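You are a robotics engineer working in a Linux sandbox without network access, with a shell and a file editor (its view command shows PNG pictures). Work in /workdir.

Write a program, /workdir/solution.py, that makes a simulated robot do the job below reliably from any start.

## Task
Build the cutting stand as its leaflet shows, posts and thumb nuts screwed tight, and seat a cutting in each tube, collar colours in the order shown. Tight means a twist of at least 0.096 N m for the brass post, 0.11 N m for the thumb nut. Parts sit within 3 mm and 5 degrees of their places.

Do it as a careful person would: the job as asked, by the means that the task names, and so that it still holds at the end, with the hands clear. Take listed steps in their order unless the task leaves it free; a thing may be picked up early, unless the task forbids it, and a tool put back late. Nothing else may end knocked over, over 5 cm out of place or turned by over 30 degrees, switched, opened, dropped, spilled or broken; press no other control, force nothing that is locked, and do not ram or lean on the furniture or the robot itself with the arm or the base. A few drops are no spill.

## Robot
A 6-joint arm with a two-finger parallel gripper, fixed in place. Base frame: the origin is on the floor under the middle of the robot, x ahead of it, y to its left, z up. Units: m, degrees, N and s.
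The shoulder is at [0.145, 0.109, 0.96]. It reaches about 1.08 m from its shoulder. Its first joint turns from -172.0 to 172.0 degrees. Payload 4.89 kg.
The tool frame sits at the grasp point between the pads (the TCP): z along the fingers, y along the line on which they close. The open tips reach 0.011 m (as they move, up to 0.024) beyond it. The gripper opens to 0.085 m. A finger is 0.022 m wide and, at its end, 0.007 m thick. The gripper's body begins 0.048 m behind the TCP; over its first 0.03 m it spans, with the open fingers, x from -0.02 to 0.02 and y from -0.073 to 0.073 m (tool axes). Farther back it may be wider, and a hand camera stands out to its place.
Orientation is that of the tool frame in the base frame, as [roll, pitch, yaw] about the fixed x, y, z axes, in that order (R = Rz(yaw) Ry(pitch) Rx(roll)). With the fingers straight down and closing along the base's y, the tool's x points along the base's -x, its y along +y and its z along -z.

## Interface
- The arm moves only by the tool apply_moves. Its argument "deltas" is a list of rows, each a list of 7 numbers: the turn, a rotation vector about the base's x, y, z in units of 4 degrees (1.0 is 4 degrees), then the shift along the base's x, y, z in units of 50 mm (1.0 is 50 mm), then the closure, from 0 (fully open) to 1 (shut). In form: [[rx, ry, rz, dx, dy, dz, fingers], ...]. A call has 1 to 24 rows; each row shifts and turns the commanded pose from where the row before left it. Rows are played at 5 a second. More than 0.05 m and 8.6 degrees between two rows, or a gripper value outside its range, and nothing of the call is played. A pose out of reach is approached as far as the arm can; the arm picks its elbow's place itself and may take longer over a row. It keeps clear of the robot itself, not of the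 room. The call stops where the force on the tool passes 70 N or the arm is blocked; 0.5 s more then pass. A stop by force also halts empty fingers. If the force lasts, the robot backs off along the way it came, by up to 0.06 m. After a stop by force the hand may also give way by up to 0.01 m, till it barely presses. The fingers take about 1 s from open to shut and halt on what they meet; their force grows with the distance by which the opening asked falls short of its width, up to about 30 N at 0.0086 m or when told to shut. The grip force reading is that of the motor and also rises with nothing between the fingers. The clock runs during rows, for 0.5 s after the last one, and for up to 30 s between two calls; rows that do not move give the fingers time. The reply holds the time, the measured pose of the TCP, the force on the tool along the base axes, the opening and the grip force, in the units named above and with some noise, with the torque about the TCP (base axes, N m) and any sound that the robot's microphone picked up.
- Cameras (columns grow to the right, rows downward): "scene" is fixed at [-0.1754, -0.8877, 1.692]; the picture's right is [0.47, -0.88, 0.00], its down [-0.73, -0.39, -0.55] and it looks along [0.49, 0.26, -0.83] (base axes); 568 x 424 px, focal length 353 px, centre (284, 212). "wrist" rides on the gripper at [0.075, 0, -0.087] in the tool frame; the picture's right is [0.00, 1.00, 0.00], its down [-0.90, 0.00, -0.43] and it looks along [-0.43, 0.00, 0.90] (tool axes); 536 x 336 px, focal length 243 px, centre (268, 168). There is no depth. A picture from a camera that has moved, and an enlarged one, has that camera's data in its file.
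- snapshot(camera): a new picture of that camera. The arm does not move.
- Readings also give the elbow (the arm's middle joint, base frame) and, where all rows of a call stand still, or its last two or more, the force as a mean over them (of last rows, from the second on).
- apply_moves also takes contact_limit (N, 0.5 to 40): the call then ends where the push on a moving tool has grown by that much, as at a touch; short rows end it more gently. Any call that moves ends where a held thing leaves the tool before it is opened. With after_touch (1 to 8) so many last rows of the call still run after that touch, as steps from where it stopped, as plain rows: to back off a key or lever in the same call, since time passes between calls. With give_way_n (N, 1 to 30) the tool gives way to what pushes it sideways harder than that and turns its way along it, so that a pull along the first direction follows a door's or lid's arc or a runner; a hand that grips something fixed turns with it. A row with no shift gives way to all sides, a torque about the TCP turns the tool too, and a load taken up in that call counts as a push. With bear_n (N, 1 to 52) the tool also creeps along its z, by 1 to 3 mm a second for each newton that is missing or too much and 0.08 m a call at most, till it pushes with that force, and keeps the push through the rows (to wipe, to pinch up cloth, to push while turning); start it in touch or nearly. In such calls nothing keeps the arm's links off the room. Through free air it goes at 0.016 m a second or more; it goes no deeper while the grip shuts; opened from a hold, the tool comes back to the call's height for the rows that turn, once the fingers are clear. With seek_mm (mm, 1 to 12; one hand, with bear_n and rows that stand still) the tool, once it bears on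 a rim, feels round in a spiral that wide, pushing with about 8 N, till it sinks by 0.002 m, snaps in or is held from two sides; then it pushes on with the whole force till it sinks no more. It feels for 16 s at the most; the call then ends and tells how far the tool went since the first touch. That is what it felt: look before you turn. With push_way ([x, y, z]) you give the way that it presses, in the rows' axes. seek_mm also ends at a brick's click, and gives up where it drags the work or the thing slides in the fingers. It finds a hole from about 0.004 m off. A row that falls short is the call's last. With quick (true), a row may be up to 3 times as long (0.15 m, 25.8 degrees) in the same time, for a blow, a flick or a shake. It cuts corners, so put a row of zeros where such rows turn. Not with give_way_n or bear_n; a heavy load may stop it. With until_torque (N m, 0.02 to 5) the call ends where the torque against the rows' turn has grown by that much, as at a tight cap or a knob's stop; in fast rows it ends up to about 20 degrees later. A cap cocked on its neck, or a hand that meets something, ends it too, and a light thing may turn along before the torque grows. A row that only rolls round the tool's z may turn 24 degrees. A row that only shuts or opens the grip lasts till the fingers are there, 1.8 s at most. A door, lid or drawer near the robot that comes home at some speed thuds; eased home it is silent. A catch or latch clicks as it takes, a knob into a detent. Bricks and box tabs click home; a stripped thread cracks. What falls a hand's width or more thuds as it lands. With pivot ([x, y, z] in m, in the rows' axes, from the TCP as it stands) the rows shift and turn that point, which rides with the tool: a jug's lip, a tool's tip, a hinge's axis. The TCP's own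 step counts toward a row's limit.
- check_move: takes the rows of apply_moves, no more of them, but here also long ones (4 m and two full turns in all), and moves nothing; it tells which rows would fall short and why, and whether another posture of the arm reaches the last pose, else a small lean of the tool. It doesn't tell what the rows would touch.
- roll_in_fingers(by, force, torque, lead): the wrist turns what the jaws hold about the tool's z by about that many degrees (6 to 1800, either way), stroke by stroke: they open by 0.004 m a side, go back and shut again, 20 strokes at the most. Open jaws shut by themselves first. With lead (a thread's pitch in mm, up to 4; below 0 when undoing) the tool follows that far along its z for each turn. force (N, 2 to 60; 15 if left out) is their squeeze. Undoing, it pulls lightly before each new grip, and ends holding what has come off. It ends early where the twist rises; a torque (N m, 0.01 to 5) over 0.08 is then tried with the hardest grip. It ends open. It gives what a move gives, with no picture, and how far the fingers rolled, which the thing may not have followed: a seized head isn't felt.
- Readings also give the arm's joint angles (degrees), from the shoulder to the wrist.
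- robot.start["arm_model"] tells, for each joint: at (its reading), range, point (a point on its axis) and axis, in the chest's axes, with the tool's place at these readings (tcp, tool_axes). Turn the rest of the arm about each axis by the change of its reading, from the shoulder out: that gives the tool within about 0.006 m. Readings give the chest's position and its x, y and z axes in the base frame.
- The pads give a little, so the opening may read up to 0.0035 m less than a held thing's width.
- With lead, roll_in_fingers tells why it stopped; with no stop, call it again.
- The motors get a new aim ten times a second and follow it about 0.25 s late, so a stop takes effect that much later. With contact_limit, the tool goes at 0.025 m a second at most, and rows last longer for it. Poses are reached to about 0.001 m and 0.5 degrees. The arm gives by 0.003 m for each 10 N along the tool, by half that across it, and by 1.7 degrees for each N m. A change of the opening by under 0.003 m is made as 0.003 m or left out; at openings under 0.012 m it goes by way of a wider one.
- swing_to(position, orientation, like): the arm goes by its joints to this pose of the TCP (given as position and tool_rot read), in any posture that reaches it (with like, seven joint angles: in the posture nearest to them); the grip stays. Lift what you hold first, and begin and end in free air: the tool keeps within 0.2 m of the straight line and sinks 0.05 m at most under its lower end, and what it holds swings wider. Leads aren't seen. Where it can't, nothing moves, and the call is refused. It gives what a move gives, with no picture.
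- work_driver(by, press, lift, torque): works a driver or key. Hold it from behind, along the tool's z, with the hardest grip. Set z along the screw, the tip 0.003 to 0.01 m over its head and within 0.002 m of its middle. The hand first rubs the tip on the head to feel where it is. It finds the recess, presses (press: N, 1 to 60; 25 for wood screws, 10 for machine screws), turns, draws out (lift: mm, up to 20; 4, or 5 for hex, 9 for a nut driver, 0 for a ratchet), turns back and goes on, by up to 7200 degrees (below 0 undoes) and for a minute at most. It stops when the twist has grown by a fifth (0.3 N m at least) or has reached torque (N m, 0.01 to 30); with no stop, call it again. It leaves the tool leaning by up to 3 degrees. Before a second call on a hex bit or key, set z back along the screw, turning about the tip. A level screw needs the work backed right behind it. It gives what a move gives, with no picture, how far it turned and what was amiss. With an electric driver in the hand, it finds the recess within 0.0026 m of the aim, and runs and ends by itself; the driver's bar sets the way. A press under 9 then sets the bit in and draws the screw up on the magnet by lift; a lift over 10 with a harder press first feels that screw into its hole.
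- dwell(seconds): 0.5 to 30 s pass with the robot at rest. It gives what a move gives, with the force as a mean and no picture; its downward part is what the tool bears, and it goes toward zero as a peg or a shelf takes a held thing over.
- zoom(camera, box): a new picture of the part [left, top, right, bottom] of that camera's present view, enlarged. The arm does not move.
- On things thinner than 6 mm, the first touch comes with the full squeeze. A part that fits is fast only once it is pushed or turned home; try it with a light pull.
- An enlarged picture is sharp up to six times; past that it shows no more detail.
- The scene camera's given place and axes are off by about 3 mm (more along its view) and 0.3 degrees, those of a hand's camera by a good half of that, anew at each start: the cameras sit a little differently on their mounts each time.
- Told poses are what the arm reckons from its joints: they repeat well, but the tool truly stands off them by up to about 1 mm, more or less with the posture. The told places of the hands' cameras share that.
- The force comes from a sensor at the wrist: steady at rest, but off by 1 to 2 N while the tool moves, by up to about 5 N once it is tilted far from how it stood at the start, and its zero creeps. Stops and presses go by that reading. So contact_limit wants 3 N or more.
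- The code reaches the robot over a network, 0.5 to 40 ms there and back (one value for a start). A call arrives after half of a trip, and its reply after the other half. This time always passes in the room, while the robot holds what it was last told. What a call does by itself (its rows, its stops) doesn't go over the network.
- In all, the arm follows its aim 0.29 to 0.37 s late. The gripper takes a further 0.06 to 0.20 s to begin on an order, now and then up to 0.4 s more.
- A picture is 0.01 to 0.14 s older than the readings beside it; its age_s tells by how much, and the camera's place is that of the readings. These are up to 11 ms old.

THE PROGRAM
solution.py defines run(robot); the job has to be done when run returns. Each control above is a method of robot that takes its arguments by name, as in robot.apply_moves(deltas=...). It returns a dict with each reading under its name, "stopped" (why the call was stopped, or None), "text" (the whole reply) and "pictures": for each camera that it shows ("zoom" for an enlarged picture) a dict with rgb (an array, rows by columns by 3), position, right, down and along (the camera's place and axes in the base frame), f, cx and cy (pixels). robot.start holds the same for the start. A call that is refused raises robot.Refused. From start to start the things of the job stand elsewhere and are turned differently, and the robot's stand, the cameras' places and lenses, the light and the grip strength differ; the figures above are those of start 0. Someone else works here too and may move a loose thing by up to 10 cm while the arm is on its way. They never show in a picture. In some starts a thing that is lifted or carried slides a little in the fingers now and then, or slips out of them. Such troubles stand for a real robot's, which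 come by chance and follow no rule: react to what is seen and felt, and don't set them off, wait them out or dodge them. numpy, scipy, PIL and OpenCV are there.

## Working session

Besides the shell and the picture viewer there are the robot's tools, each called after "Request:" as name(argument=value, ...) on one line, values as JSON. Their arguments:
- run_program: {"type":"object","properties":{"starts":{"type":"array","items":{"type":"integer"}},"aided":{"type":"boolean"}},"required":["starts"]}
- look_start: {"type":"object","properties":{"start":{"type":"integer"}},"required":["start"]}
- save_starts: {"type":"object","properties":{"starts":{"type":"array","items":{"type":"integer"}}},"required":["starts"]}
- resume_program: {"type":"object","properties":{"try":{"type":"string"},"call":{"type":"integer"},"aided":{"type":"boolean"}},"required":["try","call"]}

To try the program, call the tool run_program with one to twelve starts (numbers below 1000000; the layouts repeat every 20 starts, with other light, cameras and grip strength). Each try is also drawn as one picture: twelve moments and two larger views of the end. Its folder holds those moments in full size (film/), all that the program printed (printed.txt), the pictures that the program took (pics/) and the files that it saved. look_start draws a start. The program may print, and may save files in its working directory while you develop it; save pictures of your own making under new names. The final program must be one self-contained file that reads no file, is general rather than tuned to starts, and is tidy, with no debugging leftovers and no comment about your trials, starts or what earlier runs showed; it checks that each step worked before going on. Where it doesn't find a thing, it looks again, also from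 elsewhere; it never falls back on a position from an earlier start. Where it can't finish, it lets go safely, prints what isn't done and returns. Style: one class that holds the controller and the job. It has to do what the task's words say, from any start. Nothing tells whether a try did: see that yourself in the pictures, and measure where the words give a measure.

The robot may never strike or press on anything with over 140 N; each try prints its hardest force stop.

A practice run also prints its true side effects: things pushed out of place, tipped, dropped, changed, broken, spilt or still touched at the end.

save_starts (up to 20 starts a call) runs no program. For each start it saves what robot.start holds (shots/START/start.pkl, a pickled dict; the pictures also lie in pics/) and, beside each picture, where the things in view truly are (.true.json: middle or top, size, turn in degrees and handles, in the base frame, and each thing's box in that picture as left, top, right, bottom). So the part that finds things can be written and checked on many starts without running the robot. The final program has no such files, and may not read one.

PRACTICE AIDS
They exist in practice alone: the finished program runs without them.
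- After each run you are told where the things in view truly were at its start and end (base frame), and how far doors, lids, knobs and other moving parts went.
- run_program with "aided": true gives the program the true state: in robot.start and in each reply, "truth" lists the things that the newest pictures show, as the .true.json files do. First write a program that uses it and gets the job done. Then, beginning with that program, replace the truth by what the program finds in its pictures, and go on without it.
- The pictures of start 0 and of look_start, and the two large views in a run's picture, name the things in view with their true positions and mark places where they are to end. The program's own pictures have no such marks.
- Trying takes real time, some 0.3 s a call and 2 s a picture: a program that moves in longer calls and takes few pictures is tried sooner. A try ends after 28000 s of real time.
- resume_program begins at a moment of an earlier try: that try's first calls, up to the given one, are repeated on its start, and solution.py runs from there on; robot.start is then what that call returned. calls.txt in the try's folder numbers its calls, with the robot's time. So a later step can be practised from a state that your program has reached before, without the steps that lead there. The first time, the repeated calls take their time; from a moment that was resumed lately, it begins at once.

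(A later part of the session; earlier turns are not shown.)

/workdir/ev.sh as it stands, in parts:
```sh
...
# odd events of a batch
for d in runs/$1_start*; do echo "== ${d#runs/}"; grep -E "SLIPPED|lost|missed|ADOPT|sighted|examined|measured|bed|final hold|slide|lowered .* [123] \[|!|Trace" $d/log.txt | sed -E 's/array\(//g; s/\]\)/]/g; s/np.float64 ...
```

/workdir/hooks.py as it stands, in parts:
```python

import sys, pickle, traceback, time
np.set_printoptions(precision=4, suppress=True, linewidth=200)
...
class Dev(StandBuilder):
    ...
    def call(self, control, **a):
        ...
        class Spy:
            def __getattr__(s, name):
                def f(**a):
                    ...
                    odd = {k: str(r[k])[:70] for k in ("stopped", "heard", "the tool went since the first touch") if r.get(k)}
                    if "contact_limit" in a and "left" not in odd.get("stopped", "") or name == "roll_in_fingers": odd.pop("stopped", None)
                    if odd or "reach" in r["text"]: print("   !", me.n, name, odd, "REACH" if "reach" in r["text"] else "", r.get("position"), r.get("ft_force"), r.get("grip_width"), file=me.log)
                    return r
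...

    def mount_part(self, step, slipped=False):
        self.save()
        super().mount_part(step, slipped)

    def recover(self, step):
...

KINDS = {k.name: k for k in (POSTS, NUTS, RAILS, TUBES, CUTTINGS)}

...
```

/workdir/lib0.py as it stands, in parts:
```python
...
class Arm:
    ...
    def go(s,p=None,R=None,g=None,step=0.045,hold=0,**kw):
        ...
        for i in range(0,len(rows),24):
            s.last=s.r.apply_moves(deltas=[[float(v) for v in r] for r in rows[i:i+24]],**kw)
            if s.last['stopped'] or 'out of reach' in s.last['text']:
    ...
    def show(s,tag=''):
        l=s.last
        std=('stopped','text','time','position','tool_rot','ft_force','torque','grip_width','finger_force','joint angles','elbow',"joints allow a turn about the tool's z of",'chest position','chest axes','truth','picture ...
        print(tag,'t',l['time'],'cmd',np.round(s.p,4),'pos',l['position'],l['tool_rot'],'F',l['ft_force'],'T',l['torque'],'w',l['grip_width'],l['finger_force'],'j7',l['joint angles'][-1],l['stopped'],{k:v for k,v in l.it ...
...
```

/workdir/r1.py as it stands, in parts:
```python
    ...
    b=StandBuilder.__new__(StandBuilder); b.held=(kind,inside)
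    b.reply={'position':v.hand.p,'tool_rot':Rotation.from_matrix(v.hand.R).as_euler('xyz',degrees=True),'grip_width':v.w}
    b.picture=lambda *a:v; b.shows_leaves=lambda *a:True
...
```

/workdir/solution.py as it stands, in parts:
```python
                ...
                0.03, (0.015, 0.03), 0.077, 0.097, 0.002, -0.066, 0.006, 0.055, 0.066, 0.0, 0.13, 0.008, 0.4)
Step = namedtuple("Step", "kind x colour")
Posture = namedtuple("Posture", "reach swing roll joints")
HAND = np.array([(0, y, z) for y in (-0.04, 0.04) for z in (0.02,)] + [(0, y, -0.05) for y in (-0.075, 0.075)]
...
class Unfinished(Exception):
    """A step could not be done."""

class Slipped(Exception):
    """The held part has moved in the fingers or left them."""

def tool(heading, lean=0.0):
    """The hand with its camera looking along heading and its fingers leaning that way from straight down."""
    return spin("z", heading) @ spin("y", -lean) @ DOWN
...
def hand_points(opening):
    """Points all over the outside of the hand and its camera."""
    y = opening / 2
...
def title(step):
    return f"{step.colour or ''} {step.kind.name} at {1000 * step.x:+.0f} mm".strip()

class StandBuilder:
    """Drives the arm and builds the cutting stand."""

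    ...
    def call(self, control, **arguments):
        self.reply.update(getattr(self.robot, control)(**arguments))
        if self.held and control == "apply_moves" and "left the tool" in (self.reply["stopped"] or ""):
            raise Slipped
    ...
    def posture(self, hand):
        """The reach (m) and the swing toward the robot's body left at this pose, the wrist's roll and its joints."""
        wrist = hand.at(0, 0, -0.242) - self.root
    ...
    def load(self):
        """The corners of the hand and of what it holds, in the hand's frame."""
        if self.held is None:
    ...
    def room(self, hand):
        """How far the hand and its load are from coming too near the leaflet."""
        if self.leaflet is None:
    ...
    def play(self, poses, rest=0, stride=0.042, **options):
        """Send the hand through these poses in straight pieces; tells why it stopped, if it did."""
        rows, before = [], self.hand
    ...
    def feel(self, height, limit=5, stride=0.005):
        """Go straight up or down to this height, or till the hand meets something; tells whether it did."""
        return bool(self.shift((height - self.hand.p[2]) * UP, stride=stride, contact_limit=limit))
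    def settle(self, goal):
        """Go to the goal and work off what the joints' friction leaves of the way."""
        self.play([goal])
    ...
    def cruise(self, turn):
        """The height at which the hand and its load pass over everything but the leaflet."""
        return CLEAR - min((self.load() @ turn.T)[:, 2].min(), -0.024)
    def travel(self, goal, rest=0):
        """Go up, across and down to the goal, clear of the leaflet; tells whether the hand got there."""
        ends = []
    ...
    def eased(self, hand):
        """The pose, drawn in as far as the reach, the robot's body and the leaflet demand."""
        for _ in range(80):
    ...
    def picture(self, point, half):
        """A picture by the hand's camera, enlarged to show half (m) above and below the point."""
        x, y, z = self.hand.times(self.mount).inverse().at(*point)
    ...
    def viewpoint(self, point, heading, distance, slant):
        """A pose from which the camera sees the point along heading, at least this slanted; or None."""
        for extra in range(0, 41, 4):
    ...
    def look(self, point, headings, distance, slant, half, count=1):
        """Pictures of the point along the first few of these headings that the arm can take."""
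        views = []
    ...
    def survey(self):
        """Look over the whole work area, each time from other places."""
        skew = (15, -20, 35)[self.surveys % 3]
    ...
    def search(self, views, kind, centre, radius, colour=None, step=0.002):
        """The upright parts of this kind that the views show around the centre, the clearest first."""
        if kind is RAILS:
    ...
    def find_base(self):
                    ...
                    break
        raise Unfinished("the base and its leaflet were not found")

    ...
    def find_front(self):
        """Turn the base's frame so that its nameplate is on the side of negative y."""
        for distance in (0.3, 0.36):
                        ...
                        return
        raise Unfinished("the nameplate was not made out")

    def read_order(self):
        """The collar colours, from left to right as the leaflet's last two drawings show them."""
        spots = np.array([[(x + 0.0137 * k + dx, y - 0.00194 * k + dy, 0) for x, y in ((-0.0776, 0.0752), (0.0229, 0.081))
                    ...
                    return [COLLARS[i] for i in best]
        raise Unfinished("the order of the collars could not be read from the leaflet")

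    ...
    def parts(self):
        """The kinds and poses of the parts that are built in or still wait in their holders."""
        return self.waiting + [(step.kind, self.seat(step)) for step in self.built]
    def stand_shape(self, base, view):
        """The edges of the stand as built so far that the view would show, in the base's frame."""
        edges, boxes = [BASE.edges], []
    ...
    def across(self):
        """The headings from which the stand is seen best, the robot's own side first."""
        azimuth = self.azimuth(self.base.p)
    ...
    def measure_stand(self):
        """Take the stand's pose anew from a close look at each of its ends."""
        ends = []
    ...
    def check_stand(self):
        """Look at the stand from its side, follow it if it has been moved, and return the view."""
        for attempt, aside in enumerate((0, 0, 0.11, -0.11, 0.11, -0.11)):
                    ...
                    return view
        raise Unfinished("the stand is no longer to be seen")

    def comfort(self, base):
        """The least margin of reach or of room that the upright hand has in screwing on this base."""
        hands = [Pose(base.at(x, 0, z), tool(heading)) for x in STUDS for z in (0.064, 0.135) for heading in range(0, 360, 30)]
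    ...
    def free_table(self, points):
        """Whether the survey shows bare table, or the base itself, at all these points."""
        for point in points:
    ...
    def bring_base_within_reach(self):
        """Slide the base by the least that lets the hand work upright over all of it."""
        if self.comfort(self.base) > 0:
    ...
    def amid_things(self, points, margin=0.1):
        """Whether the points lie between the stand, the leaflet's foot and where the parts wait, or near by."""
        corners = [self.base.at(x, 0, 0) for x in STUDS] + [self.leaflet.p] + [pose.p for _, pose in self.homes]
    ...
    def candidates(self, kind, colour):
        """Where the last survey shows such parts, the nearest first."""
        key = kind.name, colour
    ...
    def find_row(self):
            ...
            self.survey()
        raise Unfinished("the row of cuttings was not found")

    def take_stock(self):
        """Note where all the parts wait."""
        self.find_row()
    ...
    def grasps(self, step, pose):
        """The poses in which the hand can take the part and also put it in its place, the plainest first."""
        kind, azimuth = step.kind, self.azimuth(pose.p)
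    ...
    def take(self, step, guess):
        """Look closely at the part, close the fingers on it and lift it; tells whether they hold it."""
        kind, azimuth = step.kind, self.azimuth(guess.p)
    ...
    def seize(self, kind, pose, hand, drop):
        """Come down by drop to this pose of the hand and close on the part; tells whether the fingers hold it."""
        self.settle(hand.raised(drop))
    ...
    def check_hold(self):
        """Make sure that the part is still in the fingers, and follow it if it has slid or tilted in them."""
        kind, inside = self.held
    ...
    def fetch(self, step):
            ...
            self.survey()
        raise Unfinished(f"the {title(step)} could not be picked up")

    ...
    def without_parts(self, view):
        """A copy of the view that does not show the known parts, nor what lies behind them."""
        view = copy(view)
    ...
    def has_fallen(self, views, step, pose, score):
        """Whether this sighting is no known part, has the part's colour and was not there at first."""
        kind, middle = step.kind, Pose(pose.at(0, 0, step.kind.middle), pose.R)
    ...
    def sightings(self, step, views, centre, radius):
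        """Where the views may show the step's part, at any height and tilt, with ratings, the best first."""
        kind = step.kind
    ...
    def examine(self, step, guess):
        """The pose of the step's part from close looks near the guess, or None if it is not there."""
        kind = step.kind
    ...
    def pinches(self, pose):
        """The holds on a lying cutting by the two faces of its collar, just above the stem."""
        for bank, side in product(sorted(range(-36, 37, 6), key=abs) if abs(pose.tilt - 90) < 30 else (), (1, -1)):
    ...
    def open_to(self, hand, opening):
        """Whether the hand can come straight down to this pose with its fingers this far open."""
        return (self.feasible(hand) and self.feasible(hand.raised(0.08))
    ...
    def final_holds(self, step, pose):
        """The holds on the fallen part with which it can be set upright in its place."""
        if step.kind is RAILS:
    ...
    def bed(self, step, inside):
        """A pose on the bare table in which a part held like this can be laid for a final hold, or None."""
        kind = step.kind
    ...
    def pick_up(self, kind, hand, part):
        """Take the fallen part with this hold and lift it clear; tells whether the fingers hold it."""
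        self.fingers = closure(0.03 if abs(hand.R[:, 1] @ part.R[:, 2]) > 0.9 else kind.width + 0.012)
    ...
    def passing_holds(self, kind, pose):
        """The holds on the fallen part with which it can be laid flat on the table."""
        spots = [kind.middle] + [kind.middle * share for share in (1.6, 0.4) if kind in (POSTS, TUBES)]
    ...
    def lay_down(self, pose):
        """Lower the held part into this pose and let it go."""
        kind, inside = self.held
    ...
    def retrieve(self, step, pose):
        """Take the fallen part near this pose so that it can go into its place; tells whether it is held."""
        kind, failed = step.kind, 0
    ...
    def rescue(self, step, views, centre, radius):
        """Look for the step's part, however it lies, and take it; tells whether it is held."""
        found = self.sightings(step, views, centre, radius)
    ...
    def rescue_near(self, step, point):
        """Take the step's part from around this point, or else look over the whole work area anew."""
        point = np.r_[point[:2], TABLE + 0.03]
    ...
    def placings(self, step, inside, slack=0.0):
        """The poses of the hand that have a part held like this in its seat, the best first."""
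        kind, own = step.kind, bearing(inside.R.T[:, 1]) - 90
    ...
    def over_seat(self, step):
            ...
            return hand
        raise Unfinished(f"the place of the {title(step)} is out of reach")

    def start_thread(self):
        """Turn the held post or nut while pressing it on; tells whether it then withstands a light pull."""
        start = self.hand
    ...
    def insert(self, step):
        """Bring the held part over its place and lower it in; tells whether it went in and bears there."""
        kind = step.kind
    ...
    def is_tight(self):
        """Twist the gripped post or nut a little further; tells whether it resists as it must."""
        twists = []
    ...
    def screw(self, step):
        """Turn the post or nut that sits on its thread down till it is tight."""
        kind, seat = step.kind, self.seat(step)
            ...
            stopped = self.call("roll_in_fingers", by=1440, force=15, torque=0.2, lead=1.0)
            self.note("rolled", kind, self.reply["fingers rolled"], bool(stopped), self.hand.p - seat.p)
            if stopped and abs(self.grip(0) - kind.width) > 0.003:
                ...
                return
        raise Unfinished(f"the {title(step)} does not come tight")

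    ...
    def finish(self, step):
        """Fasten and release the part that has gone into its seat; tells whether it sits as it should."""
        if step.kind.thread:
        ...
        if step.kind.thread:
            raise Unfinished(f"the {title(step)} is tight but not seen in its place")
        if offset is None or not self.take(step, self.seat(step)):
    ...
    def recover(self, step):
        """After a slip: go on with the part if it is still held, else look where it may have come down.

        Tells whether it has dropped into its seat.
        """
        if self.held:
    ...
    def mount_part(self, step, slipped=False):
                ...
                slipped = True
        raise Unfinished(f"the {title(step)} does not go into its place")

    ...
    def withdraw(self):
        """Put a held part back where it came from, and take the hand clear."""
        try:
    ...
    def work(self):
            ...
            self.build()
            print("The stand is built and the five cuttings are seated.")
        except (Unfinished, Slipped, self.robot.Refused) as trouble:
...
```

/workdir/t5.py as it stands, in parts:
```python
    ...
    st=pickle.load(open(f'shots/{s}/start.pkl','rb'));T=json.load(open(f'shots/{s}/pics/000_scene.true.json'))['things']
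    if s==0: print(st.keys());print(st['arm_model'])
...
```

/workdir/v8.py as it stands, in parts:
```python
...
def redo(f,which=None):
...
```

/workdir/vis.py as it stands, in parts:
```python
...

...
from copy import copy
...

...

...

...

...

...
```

```bash
cd /workdir && cat > job.py <<'EOF'
# The robot

Step = namedtuple("Step", "kind x colour")
Posture = namedtuple("Posture", "reach swing roll joints")
HAND = np.array([*product([0], (-0.04, 0.04), [0.02]), *product([0], (-0.075, 0.075), [-0.05]),
                 *product((0.06, 0.1), (-0.03, 0.03), (-0.07, -0.11)),
                 *product((-0.045, 0.045), (-0.045, 0.045), (-0.09, -0.18))])


class Unfinished(Exception):
    """A step could not be done."""


class Slipped(Exception):
    """The held part has moved in the fingers or left them."""


def tool(heading, lean=0.0):
    """The hand with its camera looking along heading and its fingers leaning that way from straight down."""
    return spin("z", heading) @ spin("y", -lean) @ DOWN


def closure(width):
    return float(np.clip(1 - width / 0.085, 0, 1))


@lru_cache
def hand_points(opening):
    """Points all over the outside of the hand and its camera."""
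    y = opening / 2
    heights, xs, ys = np.transpose([(-0.19, 0.045, 0.045), (-0.09, 0.04, 0.045), (-0.075, 0.02, 0.066),
                                    (-0.045, 0.02, 0.066), (-0.012, 0.014, y + 0.028), (0, PAD, y + 0.011),
                                    (TIP, PAD, y + 0.007)])
    return np.array([(u * np.interp(z, heights, xs), v * np.interp(z, heights, ys), z)
                     for z in np.arange(TIP, -0.19, -0.008) for u in (-1, 0, 1)
                     for v in ((-1, 1) if z > -0.048 else (-1, -0.5, 0, 0.5, 1))]
                    + list(product((0.06, 0.075, 0.09), (-0.03, 0, 0.03), (-0.078, -0.11))))


def title(step):
    return f"{step.colour or ''} {step.kind.name} at {1000 * step.x:+.0f} mm".strip()


class StandBuilder:
    """Drives the arm and builds the cutting stand."""

    def __init__(self, robot):
        self.robot = robot
        self.reply = dict(robot.start)      # the newest readings
        self.fingers = 0.0                  # the closure that is asked for
        self.lens = robot.start["pictures"]["wrist"]
        self.mount = self.hand.inverse().times(camera_pose(self.lens))
        self.root = robot.start["chest position"] + np.array(robot.start["arm_model"]["point"][0])
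        self.middle = None                  # of the work area
        self.base = self.leaflet = None     # their poses
        self.white = None                   # the colour that white things have in this light
        self.row = None                     # the bearing of the row of waiting cuttings
        self.held = None                    # the kind of the held part and its pose in the hand
        self.source = None                  # the pose in which that part was taken
        self.steps, self.built = [], []
        self.homes, self.waiting = [], []   # kinds and poses of the parts as laid out, and of those still there
        self.first_views, self.survey_views, self.stock = [], [], {}
        self.surveys = self.misses = 0

    # The arm

    def call(self, control, **arguments):
        """Use one of the robot's controls and keep its readings; tells why it stopped, if it did."""
        self.reply.update(getattr(self.robot, control)(**arguments))
        if self.held and control == "apply_moves" and "left the tool" in (self.reply["stopped"] or ""):
            raise Slipped
        return self.reply["stopped"]

    @property
    def hand(self):
        return Pose(np.array(self.reply["position"]), spin("xyz", self.reply["tool_rot"]))

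    def azimuth(self, point):
        return bearing(point - self.root)

    def posture(self, hand):
        """The reach (m) and the swing toward the robot's body left at this pose, the wrist's roll and its joints."""
        wrist = hand.at(0, 0, -0.242) - self.root
        swing = bearing(wrist) - np.degrees(np.arcsin(0.134 / max(np.hypot(*wrist[:2]), 0.2)))
        across = spin("z", swing)[:, 1]
        link = unit(np.cross(hand.R[:, 2], across))
        roll = np.degrees(np.arctan2(hand.R[:, 2] @ np.cross(hand.R[:, 0], link), -link @ hand.R[:, 0]))
        arm = wrist - 0.1 * link - 0.134 * across
        stretch = np.linalg.norm(arm)
        shoulder = np.degrees(np.arccos(arm[2] / stretch) - np.arccos(min((stretch + 0.027 / stretch) / 0.85, 1)))
        return Posture(0.811 - stretch, swing + np.interp(shoulder, [22, 42, 50], [104, 113, 120]), roll,
                       self.root + np.array([wrist, wrist - 0.1 * link, arm + 0.067 * across, arm]))

    def load(self):
        """The corners of the hand and of what it holds, in the hand's frame."""
        if self.held is None:
            return HAND
        kind, inside = self.held
        return np.vstack([HAND, [inside.at(*corner) for corner in kind.corners]])

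    def room(self, hand):
        """How far the hand and its load are from coming too near the leaflet."""
        if self.leaflet is None:
            return 1.0
        q = (hand.p + self.load() @ hand.R.T - self.leaflet.p) @ self.leaflet.R
        gap = np.c_[np.abs(q[:, 0]) - 0.21, q[:, 1] - 0.3, q[:, 2]]
        return float(np.linalg.norm(np.maximum(gap, 0), axis=1).min() + min(gap.max(1).min(), 0)) - 0.012

    def feasible(self, hand, slack=0.0):
        reach, swing, roll, _ = self.posture(hand)
        return min(reach, self.room(hand)) > -slack and swing > 0 and abs(roll) < 168

    def clearance(self, hand, opening=None):
        """How far hand and wrist are from coming too near the known things; with an opening, the fingers too."""
        points = hand_points(opening or 0.03)
        points = points if opening else points[points[:, 2] < -0.03]
        margins = np.r_[np.interp(points[:, 2], [-0.05, TIP], [0.007, 0.0005]), [0.065] * 4]
        columns = [(self.base, (0.155, 0.0375, 0)), (Pose(TABLE * UP, np.eye(3)), (9, 9, 0)),
                   (Pose(self.leaflet.at(0, 0.15, 0), self.leaflet.R), (0.21, 0.15, 0))]
        columns += [(pose, kind.bounds[1]) for kind, pose in self.parts()]
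        columns += [(pose, (0.031, 0.026, 0.025 * (kind is TUBE))) for kind, pose in self.homes
                    if kind in (TUBE, CUTTING)]
        points = np.vstack([hand.p + points @ hand.R.T, self.posture(hand).joints])
        return (distances(points, columns) - margins).min()

    def play(self, poses, rest=0, stride=0.042, **options):
        """Send the hand through these poses in straight pieces; tells why it stopped, if it did."""
        rows, before = [], self.hand
        for pose in poses:
            turn = Rotation.from_matrix(pose.R @ before.R.T).as_rotvec(degrees=True)
            shift = pose.p - before.p
            count = int(max(np.linalg.norm(shift) / stride, np.linalg.norm(turn) / 8.2)) + 1
            rows += [[*(turn / count / 4), *(shift / count / 0.05), self.fingers]] * count
            before = pose
        rows = np.array(rows + [[0] * 6 + [self.fingers]] * rest, float).tolist()
        for first in range(0, len(rows), 24):
            if self.call("apply_moves", deltas=rows[first:first + 24], **options):
                break
        return self.reply["stopped"]

    def shift(self, vector, **options):
        return self.play([Pose(self.hand.p + vector, self.hand.R)], **options)

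    def feel(self, height, limit=5, stride=0.005):
        """Go straight up or down to this height, or till the hand meets something; tells whether it did."""
        return bool(self.shift((height - self.hand.p[2]) * UP, stride=stride, contact_limit=limit))

    def settle(self, goal):
        """Go to the goal and work off what the joints' friction leaves of the way."""
        self.play([goal])
        for _ in range(3):
            hand = self.hand
            turn = Rotation.from_matrix(goal.R @ hand.R.T)
            if np.linalg.norm((goal.p - hand.p)[:2]) < 0.0006 and np.degrees(turn.magnitude()) < 0.4:
                break
            self.play([Pose(hand.p + 0.7 * (goal.p - hand.p), (turn ** 0.7).as_matrix() @ hand.R)])

    def cruise(self, turn):
        """The height at which the hand and its load pass over everything but the leaflet."""
        return CLEAR - min((self.load() @ turn.T)[:, 2].min(), -TIP)

    def eased(self, hand):
        """The pose, drawn in as far as the reach, the robot's body and the leaflet demand."""
        for _ in range(80):
            reach, swing, *_ = self.posture(hand)
            if swing < -0.5:
                hand = hand.swung(self.root, 0.5)
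            elif min(reach, self.room(hand)) < -0.002:
                hand = Pose(hand.p + 0.004 * unit((self.root - hand.p) * [1, 1, 0]), hand.R)
            else:
                break
        return hand

    def travel(self, goal, rest=0):
        """Go up, across and down to the goal, clear of the leaflet; tells whether the hand got there."""
        ends = []
        for pose in (self.hand, goal):
            angles = Rotation.from_matrix(pose.R @ DOWN).as_euler("ZYX", degrees=True)
            middle = self.azimuth(pose.p) - 10 - self.posture(pose).roll
            angles[0] = middle + wrap(angles[0] - middle)
            ends.append(np.r_[pose.p, angles])
        high = [np.r_[end[:2], max(end[2], self.cruise(spin("ZYX", end[3:]) @ DOWN)), end[3:]] for end in ends]
        path = []
        for a, b in zip([ends[0]] + high, high + [ends[1]]):
            count = int(np.ceil(max(np.linalg.norm((b - a)[:3]) / 0.04, np.linalg.norm((b - a)[3:]) / 8)))
            path += [self.eased(Pose(q[:3], spin("ZYX", q[3:]) @ DOWN)) for q in np.linspace(a, b, count + 1)[1:]]
        if self.play(path[:-1] + [goal], rest):
            raise Unfinished(f"the arm was stopped on its way: {self.reply['stopped']}")
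        return np.linalg.norm(self.hand.p - goal.p) < 0.006

    def grip(self, width):
        """Ask for this opening; tells the opening that the fingers come to."""
        self.fingers = closure(width)
        for _ in range(3):
            if not self.play([], 1):
                break
        return self.reply["grip_width"]

    # The eyes

    def picture(self, point, half):
        """A picture by the hand's camera, enlarged to show half (m) above and below the point."""
        x, y, z = self.hand.times(self.mount).inverse().at(*point)
        size, scale = np.array(self.lens["rgb"].shape[1::-1], float), self.lens["f"] / max(z, 0.01)
        extent = size / 2 * np.clip(2 * half * scale / size[1], 1 / 6, 1)
        middle = np.clip([self.lens["cx"] + scale * x, self.lens["cy"] + scale * y], extent, size - extent)
        self.call("zoom", camera="wrist", box=[*(middle - extent).tolist(), *(middle + extent).tolist()])
        return View(self.reply["pictures"]["zoom"], self.hand, self.mount, self.reply["grip_width"])

    def close_up(self, kind, pose):
        return self.picture(pose.at(0, 0, kind.high / 2), 0.17 if kind is RAIL else 0.052)

    def viewpoint(self, point, heading, distance, slant):
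        """A pose from which the camera sees the point along heading, at least this slanted; or None."""
        for extra in range(0, 41, 4):
            turn = tool(heading, max(slant + extra - 16, 0))
            sight = tool(heading, slant + extra)[:, 2]
            hand = Pose(point - distance * sight - turn @ self.mount.p, turn)
            hand = Pose(hand.p + sight * min(0, (self.cruise(turn) - hand.p[2]) / sight[2]), turn)
            if self.feasible(hand) and self.room(hand) > 0.02:
                return hand
        return None

    def look(self, point, headings, distance, slant, half, count=1):
        """Pictures of the point along the first few of these headings that the arm can take."""
        views = []
        for heading in headings:
            hand = self.viewpoint(point, heading, distance, slant)
            if hand is not None and len(views) < count and self.travel(hand, 2):
                views.append(self.picture(point, half))
        return views

    def look_round(self, point, distance, half):
        headings = self.azimuth(point) + np.array([90, 0, -90, 180, 45, -45])
        return self.look(point, headings, distance, 20, half, 4)

    def survey(self):
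        """Look over the whole work area, each time from other places."""
        skew = (15, -20, 35)[self.surveys % 3]
        self.surveys += 1
        self.survey_views, self.stock = [], {}
        for radius, way in ((0.56, 1), (0.78, -1)):
            for offset in (-27 * way, 0, 27 * way):
                azimuth = self.azimuth(self.middle) + offset
                point = self.root * [1, 1, 0] + spin("z", azimuth)[:, 0] * radius + (TABLE + 0.04) * UP
                self.survey_views += self.look(point, (azimuth + way * skew, azimuth), 0.42, 18, 1)

    def has_colour(self, views, kind, pose, colour):
        """Whether a part in this pose has the colour of its kind, or a collar the named one."""
        if kind is RAIL or kind is TUBE and pose.tilt < 45:
            return True
        seen = np.vstack([colours([view], outline(kind.skin, *pose, view.eye)[0]) for view in views])
        tints = tint(seen, self.white)
        shares = {name: np.sum(np.linalg.norm(tints - value, axis=1) < 0.19) / max(len(tints), 1)
                  for name, value in TINTS.items()}
        if kind is CUTTING:
            return shares[colour] > 0.2 and colour == max(COLLARS, key=shares.get)
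        return shares["glass" if kind is TUBE else "brass"] > 0.25

    def search(self, views, kind, centre, radius, colour=None, step=0.002):
        """The upright parts of this kind that the views show around the centre, the clearest first."""
        if kind is RAIL:
            found = find_slabs(views, kind.shape, centre, radius)
        else:
            found = find_upright(views, kind.shape, centre, radius, 3 + int(25 * radius), step)
        return [(score, pose) for score, pose in found if score > 0.4 and self.has_colour(views, kind, pose, colour)]

    # The base and the leaflet

    def find_base(self):
        """Find the leaflet and the base."""
        scene = self.robot.start["pictures"]["scene"]
        self.middle = View(scene, camera_pose(scene), Pose(np.zeros(3), np.eye(3))).aim()
        for _ in range(4):
            self.survey()
            for _, guess in find_slabs(self.survey_views, BASE, self.middle + 0.021 * UP, 0.55, 2):
                score, leaflet = find_leaflet(self.survey_views, guess)
                self.note("leaflet", score, leaflet)
                if score > 0.7:
                    self.leaflet = leaflet
                    if self.measure_base(guess):
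                        return
                    break
        raise Unfinished("the base and its leaflet were not found")

    def measure_base(self, guess):
        """Take the base's pose, and how the hand's camera truly sits, from all sides; tells whether they agree."""
        azimuth = self.azimuth(guess.p)
        views = self.look(guess.p, azimuth + np.array([140, 70]), 0.3, 8, 0.17, 2)
        views += self.look(guess.p, [azimuth], 0.3, 45, 0.17)
        views += self.look(guess.p, azimuth - np.array([70, 140]), 0.3, 8, 0.17, 2)
        views += self.look(guess.p, [azimuth], 0.45, 15, 0.17)
        found = find_slabs(views, BASE, guess.p, 0.2)
        if not found:
            return False
        pose = found[0][1]
        self.fingers = closure(0.05)
        for heading in (None, pose.yaw, pose.yaw + 180):
            if heading is not None:
                hand = Pose(pose.raised(0.06).p, tool(heading))
                if not self.feasible(hand):
                    continue
                self.travel(hand, 2)
                views.append(self.picture(pose.p, 1))
            pose = fit(views, BASE, pose, (0.005, 0.005, 0.005, 0, 0, 0.02), (0.006, 0.004, 0.002, 0.001, 0.0006),
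                       (0.002, 0.002, 0.002, 0.004, 0.004, 0.004))
            self.note("base", min(rating([view], BASE, pose) for view in views), pose, views[0].mount.p * 1000)
            if min(rating([view], BASE, pose) for view in views) < 0.5:
                return False
        self.base, self.mount = pose, views[0].mount
        for view in self.survey_views:
            view.remount(self.mount)
        spots = [pose.at(x, y, 0) for x in np.linspace(-0.12, 0.12, 13) for y in (-0.026, 0.026)]
        self.white = np.median(colours(views, np.array(spots)), 0)
        return True

    def find_front(self):
        """Turn the base's frame so that its nameplate is on the side of negative y."""
        sides = sorted((self.base, self.base.turned(180)), key=lambda pose: -pose.R[:, 1] @ (pose.p - self.root))
        for distance, base in product((0.3, 0.36), sides):
            patches = [np.array([base.at(s * x, -0.038, z) for x, s, z in product(xs, (-1, 1), (-0.008, -0.011, -0.014))])
                       for xs in (np.linspace(0.002, 0.03, 8), np.linspace(0.048, 0.07, 8))]
            for view in self.look(base.at(0, -0.0375, -0.011), base.yaw + np.array([90, 65, 115]), distance, 35, 0.06):
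                plate, beside = (colours([view], patch) for patch in patches)
                if min(len(plate), len(beside)) < 10:
                    continue
                blue = tint(np.median(plate, 0), np.median(beside, 0))[2]
                self.note("plate", blue)
                if blue < 0.75 or blue > 0.92:
                    self.base = base if blue < 0.75 else base.turned(180)
                    return
        raise Unfinished("the nameplate was not made out")

    def read_order(self):
        """The collar colours, from left to right as the leaflet's last two drawings show them."""
        drawings = ((-0.0776, 0.0752), (0.0229, 0.081))
        spots = np.array([[(x + 0.0137 * k + dx, y - 0.00194 * k + dy, 0) for x, y in drawings
                           for dx in (-0.0025, 0.0025) for dy in (-0.001, 0.001)] for k in range(5)])
        wanted = np.array([TINTS[name] for name in COLLARS])
        for skew, slant in ((0, 48), (-15, 40), (15, 40)):
            headings = self.leaflet.yaw + 90 + skew + np.array([0, -25, 25])
            for view in self.look(self.leaflet.at(0, 0.08, 0), headings, 0.38, slant, 0.075):
                costs = dict.fromkeys(permutations(range(5)), np.inf)
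                for dx, dy in product(np.arange(-0.005, 0.0051, 0.001), np.arange(-0.007, 0.0071, 0.001)):
                    pixels = view.project(self.leaflet.p + (spots + (dx, dy, 0)) @ self.leaflet.R.T)
                    tints = tint(view.sample(view.light, pixels), self.white)
                    misses = np.linalg.norm(tints[:, :, None] - wanted, axis=3).mean(1)
                    for order in costs:
                        costs[order] = min(costs[order], misses[range(5), order].mean())
                best, second = sorted(costs, key=costs.get)[:2]
                self.note("order", [COLLARS[i] for i in best], costs[best], costs[second])
                if costs[best] < 0.15 and costs[second] > costs[best] + 0.025:
                    return [COLLARS[i] for i in best]
        raise Unfinished("the order of the collars could not be read from the leaflet")

    # The stand

    def seat(self, step):
        return Pose(self.base.at(step.x, 0, step.kind.seat), self.base.R)

    def parts(self):
        """The kinds and poses of the parts that are built in or still wait in their holders."""
        return self.waiting + [(step.kind, self.seat(step)) for step in self.built]

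    def on_stand(self, point):
        return bool(np.all(np.abs(self.base.inverse().at(*point)[:2]) < (0.16, 0.04)))

    def across(self):
        """The headings from which the stand is seen best, the robot's own side first."""
        azimuth = self.azimuth(self.base.p)
        return [*sorted(self.base.yaw + np.array([90, -90]), key=lambda heading: abs(wrap(heading - azimuth))), azimuth]

    def stand_shape(self, base, view):
        """The edges of the stand as built so far that the view would show, in the base's frame."""
        tops = {POST: arc(0.009, 0.07), RAIL: RAIL.shape.edges, NUT: arc(0.012, 0.016)}
        edges, boxes = [BASE.edges], []
        for kind, x, _ in self.built:
            if kind in tops:
                edges.append(tops[kind] + (x, 0, kind.seat, 0, 0, 0))
            low, high = kind.bounds
            low, high = (*low[:2], max(low[2], -0.012)), (*high[:2], 0.068 if kind is POST else high[2])
            boxes.append((Pose(base.at(x, 0, kind.seat), base.R), (low, high)))
        if self.held:
            boxes.append((view.carrier.times(self.held[1]), self.held[0].bounds))
        edges = np.vstack(edges)
        points = base.p + edges[:, :3] @ base.R.T
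        shown = view.shows(points, view.project(points))
        for box in boxes:
            shown &= ~hidden(points, view.eye, box)
        return Shape(edges[shown], False)

    def fit_stand(self, view, guess):
        """The pose of the stand near the guess that suits the view best, with its rating."""
        shape = self.stand_shape(guess, view)
        if len(shape.edges) < 26:
            return 0.0, guess
        pose = fit([view], shape, guess, (0.003, 0.003, 0, 0, 0, 0.02))
        return rating([view], shape, pose), pose

    def measure_stand(self):
        """Take the stand's pose anew from a close look at each of its ends."""
        ends = []
        for x in STUDS:
            for view in self.look(self.base.at(0.8 * x, 0, 0.04), self.across(), 0.24, 14, 0.09):
                score, pose = self.fit_stand(view, self.base)
                if score > 0.6:
                    ends.append(pose.at(x, 0, 0))
        if len(ends) == 2:
            self.base = Pose(np.mean(ends, 0), spin("z", bearing(ends[1] - ends[0])))
        self.note("measured", len(ends), self.base)

    def check_stand(self):
        """Look at the stand from its side, follow it if it has been moved, and return the view."""
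        for attempt, aside in enumerate((0, 0, 0.11, -0.11, 0.11, -0.11)):
            for view in self.look(self.base.at(aside, 0, 0.04), np.roll(self.across(), -(attempt // 4)),
                                  0.34 if attempt else 0.28, 14, 1 if attempt else 0.12):
                guesses = [self.base]
                if attempt:
                    turns = [self.base.turned(yaw).R for yaw in range(-36, 37, 3)]
                    found = find_turned([view], self.stand_shape(self.base, view), self.base.p, 0.13, 0.004, turns,
                                        (0.005, 0.005, 0, 0, 0, 0.03), 4)
                    guesses += [pose for _, pose in found]
                score, pose = best_first(self.fit_stand(view, guess) for guess in guesses)[0]
                self.note("stand", score, pose)
                if score > 0.6:
                    if max(np.linalg.norm(pose.at(x, 0, 0) - self.base.at(x, 0, 0)) for x in STUDS) > 0.0025:
                        self.base = pose
                        self.measure_stand()
                    return view
        raise Unfinished("the stand is no longer to be seen")

    def comfort(self, base):
        """The least margin of reach or of room that the upright hand has in screwing on this base."""
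        hands = [Pose(base.at(x, 0, z), tool(heading))
                 for x, z, heading in product(STUDS, (0.064, 0.135), range(0, 360, 30))]
        return min(min(self.posture(hand).reach, self.room(hand)) for hand in hands)

    def free_table(self, points):
        """Whether the survey shows bare table, or the base itself, at all these points."""
        for point in points:
            if not self.on_stand(point):
                seen = colours(self.survey_views, point[None]) / self.white
                if not len(seen) or np.median(seen.max(1)) > 0.4:
                    return False
        return True

    def bring_base_within_reach(self):
        """Slide the base by the least that lets the hand work upright over all of it."""
        if self.comfort(self.base) > 0:
            return
        rim = BASE.edges[80::3, :3] * (1.03, 1.15, 1) - 0.021 * UP
        options = []
        for distance, way, turn in product(np.arange(0, 0.046, 0.015), range(-60, 61, 20), range(-24, 25, 4)):
            pose = Pose(self.base.p - distance * spin("z", self.azimuth(self.base.p) + way)[:, 0],
                        spin("z", turn) @ self.base.R)
            options.append((10 * min(self.comfort(pose) - 0.004, 0) - distance - abs(turn) / 600, pose))
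        goal = next((pose for _, pose in best_first(options) if self.free_table(pose.p + rim @ pose.R.T)), self.base)
        self.note("slide", self.comfort(self.base), self.comfort(goal), self.base, goal)
        self.check_stand()
        for x, lean, heading in product((0, -0.04, 0.04), (0, 15), (0, 180)):
            hold = Pose(np.array([x, 0, 0.002]), tool(heading, lean))
            start = self.base.times(hold)
            if all(self.feasible(hand) for hand in (start, start.raised(0.03), goal.times(hold))):
                self.fingers = 0.0
                self.travel(start.raised(0.03))
                self.settle(start.raised(0.025))
                if not self.feel(start.p[2]) and self.grip(0) > 0.07:
                    self.play([goal.times(hold)])
                    moved = self.hand.times(hold.inverse())
                    self.base = Pose(np.r_[moved.p[:2], goal.p[2]], spin("z", moved.yaw))
                self.grip(0.085)
                self.shift(0.03 * UP)
                break
        self.check_stand()

    # The waiting parts

    def amid_things(self, points, margin=0.1):
        """Whether the points lie between the stand, the leaflet's foot and where the parts wait, or near by."""
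        corners = [self.base.at(x, 0, 0) for x in STUDS] + [self.leaflet.p] + [pose.p for _, pose in self.homes]
        faces = ConvexHull(np.array(corners)[:, :2]).equations
        return (points[..., :2] @ faces[:, :2].T + faces[:, 2]).max(-1) < margin

    def candidates(self, kind, colour):
        """Where the last survey shows such parts, the nearest first."""
        key = kind.name, colour
        if key not in self.stock:
            centre = np.r_[self.middle[:2], self.base.p[2] + kind.rest]
            found = [pose for _, pose in self.search(self.survey_views, kind, centre, 0.55, colour, 0.003)
                     if not self.on_stand(pose.p)]
            if kind is TUBE:
                found.sort(key=lambda pose: not self.amid_things(pose.p))
            self.note("stock", key, [pose.p for pose in found])
            wanted = 1 if colour else sum(step.kind is kind and step not in self.built for step in self.steps)
            nearest = sorted(found[:wanted], key=lambda pose: np.linalg.norm(pose.p - self.root))
            self.stock[key] = nearest + found[wanted:wanted + 2]
        return self.stock[key]

    def find_row(self):
        """The bearing of the row of cuttings, away from the robot; their leaves stand across it."""
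        for _ in range(3):
            places = np.array([pose.p for colour in COLLARS for pose in self.candidates(CUTTING, colour)[:1]])
            for a, b in permutations(places, 2):
                way = unit(b - a)
                inline = places[np.abs(np.cross(places - a, way)[:, 2]) < 0.006]
                if way @ (a - self.root) > 0 and len(inline) > 3:
                    line = np.linalg.svd(inline - inline.mean(0))[2][0]
                    return bearing(line * np.sign(line @ way))
            self.survey()
        raise Unfinished("the row of cuttings was not found")

    def take_stock(self):
        """Note where all the parts wait."""
        self.row = self.find_row()
        for (kind, colour), count in Counter((step.kind, step.colour) for step in self.steps[::-1]).items():
            yaw = 0 if kind is RAIL else self.row
            self.homes += [(kind, pose.turned(yaw)) for pose in self.candidates(kind, colour)[:count]]
        self.waiting, self.first_views = list(self.homes), self.survey_views

    # Taking a part

    def grasps(self, step, pose):
        """The poses in which the hand can take the part and also put it in its place, the plainest first."""
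        kind, azimuth = step.kind, self.azimuth(pose.p)
        if kind is RAIL:
            ways = [(pose.yaw + flip, sign * lean, x) for lean in range(0, 36, 5)
                    for x in (0, -0.025, 0.025, -0.05, 0.05) for flip, sign in product((180, 0), (1, -1))]
        elif kind is CUTTING:
            ways = [(pose.yaw + flip, sign * lean, 0) for lean in range(0, 16, 3)
                    for flip, sign in product((90, -90), (1, -1))]
        else:
            ways = [(azimuth + (0, 60, -60)[self.misses % 3], 0, 0)]
            ways += [(azimuth + flip, lean * sign, 0) for lean in range(0, 31, 4) for flip, sign in ((0, 1), (150, -1))]
        for heading, lean, x in ways:
            turn = tool(heading, lean)
            tips = pose.at(x, 0, kind.tips + PAD * abs(turn[2, 0]))
            hand = Pose(tips - TIP * turn[:, 2], turn)
            if (self.feasible(hand) and self.feasible(hand.raised(max(kind.lift, kind.high - kind.tips + 0.012)))
                    and self.placings(step, hand.inverse().times(pose))):
                yield hand

    def refine(self, views, kind, pose):
        """The pose close to this one that suits all the views best, with its rating in the last of them."""
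        if kind is RAIL:
            pose = fit(views, kind.shape, pose, (0.003, 0.003, 0, 0, 0, 0.02))
        elif found := find_upright(views, kind.shape, pose.p, 0.008, 1, 0.001):
            pose = Pose(found[0][1].p, pose.R)
        return rating(views[-1:], kind.shape, pose), pose

    def take(self, step, guess):
        """Look closely at the part, close the fingers on it and lift it; tells whether they hold it."""
        kind, headings = step.kind, self.azimuth(guess.p) + np.array([50, 0, -50, -100])
        if kind is CUTTING:
            guess = Pose(guess.p, spin("z", self.base.yaw if self.on_stand(guess.p) else self.row))
            headings = guess.yaw + np.array([0, 180, 90, -90])
        self.fingers = closure(kind.width + (0.012 if kind is CUTTING else 0.02))
        views = self.look(guess.p + kind.high / 2 * UP, headings, 0.22, 22, 0.17 if kind is RAIL else 0.06)
        found = self.search(views, kind, guess.p, 0.2 if kind is RAIL else 0.026, step.colour) if views else []
        self.note("close", kind, *(found[0] if found else ()))
        if not found or found[0][0] < kind.sure or kind is NUT and upended(views, found[0][1]):
            return False
        seen = found[0][1] if kind is RAIL else Pose(found[0][1].p, guess.R)
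        hand, drop = next(self.grasps(step, seen), None), kind.high - kind.tips + 0.01
        if hand is None or not self.travel(hand.raised(drop), 2):
            return False
        score, pose = self.refine(views + [self.close_up(kind, seen)], kind, seen)
        self.note("over", kind, score, pose)
        if score < kind.sure - 0.08 or not self.seize(kind, pose, pose.times(seen.inverse().times(hand)), drop):
            return False
        self.shift(kind.lift * UP, rest=2)
        self.check_hold()
        return True

    def seize(self, kind, pose, hand, drop):
        """Come down by drop to this pose of the hand and close on the part; tells whether the fingers hold it."""
        self.settle(hand.raised(drop))
        touched = self.feel(hand.p[2])
        if not touched or self.hand.p[2] < hand.p[2] + (0.009 if kind is RAIL else 0.004):
            self.settle(self.hand.raised(0.001) if touched else hand)
            inside = self.hand.inverse().times(pose)
            width = self.grip(SQUEEZE if kind is CUTTING else 0)
            self.note("grip", kind, width, self.reply["finger_force"], self.reply["ft_force"])
            if self.reply["finger_force"] > 3 if kind is CUTTING else abs(width - kind.width) < 0.003:
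                off_centre = inside.at(0, 0, kind.tips)[1]
                self.held, self.source = (kind, Pose(inside.p - (0, off_centre, 0), inside.R)), pose
                self.waiting = [item for item in self.waiting if np.linalg.norm(item[1].p - pose.p) > 0.02]
                return True
            self.grip(kind.width + 0.012)
        self.note("missed", kind, self.hand.p, self.reply["ft_force"], self.reply["torque"])
        self.misses += 1
        self.shift(drop * UP)
        return False

    def shows_leaves(self, view, pose):
        stem = np.array([pose.at(0, 0, z) + y * self.hand.R[:, 1] for y in (-0.003, 0, 0.003)
                         for z in np.linspace(0.03, 0.05, 12)])
        tints = np.vstack([tint(colours([view], stem), self.white), np.ones((1, 3))]).astype(np.float32)
        hue, strength, _ = cv2.cvtColor(tints[None], cv2.COLOR_RGB2HSV)[0].T
        return np.mean((strength > 0.3) & (np.abs(hue - 32) > 26)) > 0.33

    def check_hold(self):
        """Make sure that the part is still in the fingers, and follow it if it has slid or tilted in them."""
        kind, inside = self.held
        pose = self.hand.times(inside)
        loose = kind is CUTTING and self.reply["finger_force"] < 2.5
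        half = max(kind.high / 2, 0.028) * (2 if loose or inside.tilt < STEEP else 1)
        view = self.picture(pose.at(0, 0, kind.high / 2), 0.17 if kind is RAIL else half)
        if self.reply["grip_width"] < 0.003 or loose and not self.shows_leaves(view, pose):
            self.note("lost", kind, self.reply["grip_width"])
            self.held = None
            raise Slipped
        axis, across = pose.R[:, 2], self.hand.R[:, int(abs(inside.R[1, 2]) < 0.5)]
        pads = Pose(pose.at(0, 0, kind.tips + 0.006), np.c_[np.cross(across, axis), across, axis])
        shape = SQUEEZED_COLLAR if kind is CUTTING and not loose else kind.shape
        shape = Shape(shape.edges - (0, 0, kind.tips + 0.006, 0, 0, 0), shape.round)
        same = rating([view], shape, fit([view], shape, pads, (0.0005, 0.0005, 0.0005, 0, 0, 0), (0.0015, 0.0007)))
        score, moved = find_slid(view, shape, pads, 0.04 if loose else kind.slide, 12 if kind is RAIL else 0)
        change = pads.inverse().times(moved)
        self.note("held", kind, same, score, change.p * 1000, float(np.degrees(change.R[0, 2])), "ADOPT" if score > max(same + 0.12, 0.5) and (abs(change.p[2]) > 0.002 or abs(change.R[0, 2]) > 0.025) else "-", pose)
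        if score > max(same + 0.12, 0.5) and (abs(change.p[2]) > 0.002 or abs(change.R[0, 2]) > 0.025):
            self.held = kind, self.hand.inverse().times(moved.times(pads.inverse().times(pose)))

    def fetch(self, step):
        """Take the step's part from where it waits, or else from wherever new looks show it."""
        for attempt in range(4):
            stock = self.candidates(step.kind, step.colour)
            while stock:
                if self.take(step, stock.pop(0)):
                    return
            if attempt and self.rescue(step, self.survey_views, self.middle, 0.55):
                return
            self.survey()
        raise Unfinished(f"the {title(step)} could not be picked up")

    def let_go(self, kind):
        self.held = None
        self.grip(kind.width + (0.008 if kind is CUTTING else 0.014))
        self.shift(-(kind.high - kind.tips + 0.015) * self.hand.R[:, 2], rest=2)

    def lay_down(self, pose):
        """Lower the held part into this pose and let it go."""
        kind, inside = self.held
        hand = pose.times(inside.inverse())
        self.travel(hand.raised(0.14))
        if not self.feel(hand.p[2] + 0.01):
            self.feel(hand.p[2] - 0.005, 3, 0.0015)
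        self.let_go(kind)

    # Finding a fallen part

    def without_parts(self, view):
        """A copy of the view that does not show the known parts, nor what lies behind them."""
        view = copy(view)
        for kind, pose in self.parts():
            rim = (kind.corners if kind is RAIL else
                   np.vstack([arc(kind.width / 2 + 0.002, z)[:, :3] for z in (0, 2 * kind.middle)]))
            rim = pose.p + rim @ pose.R.T
            view.hide(rim, view.eye[2] - rim[:, 2].max())
        return view

    def occupied(self, points):
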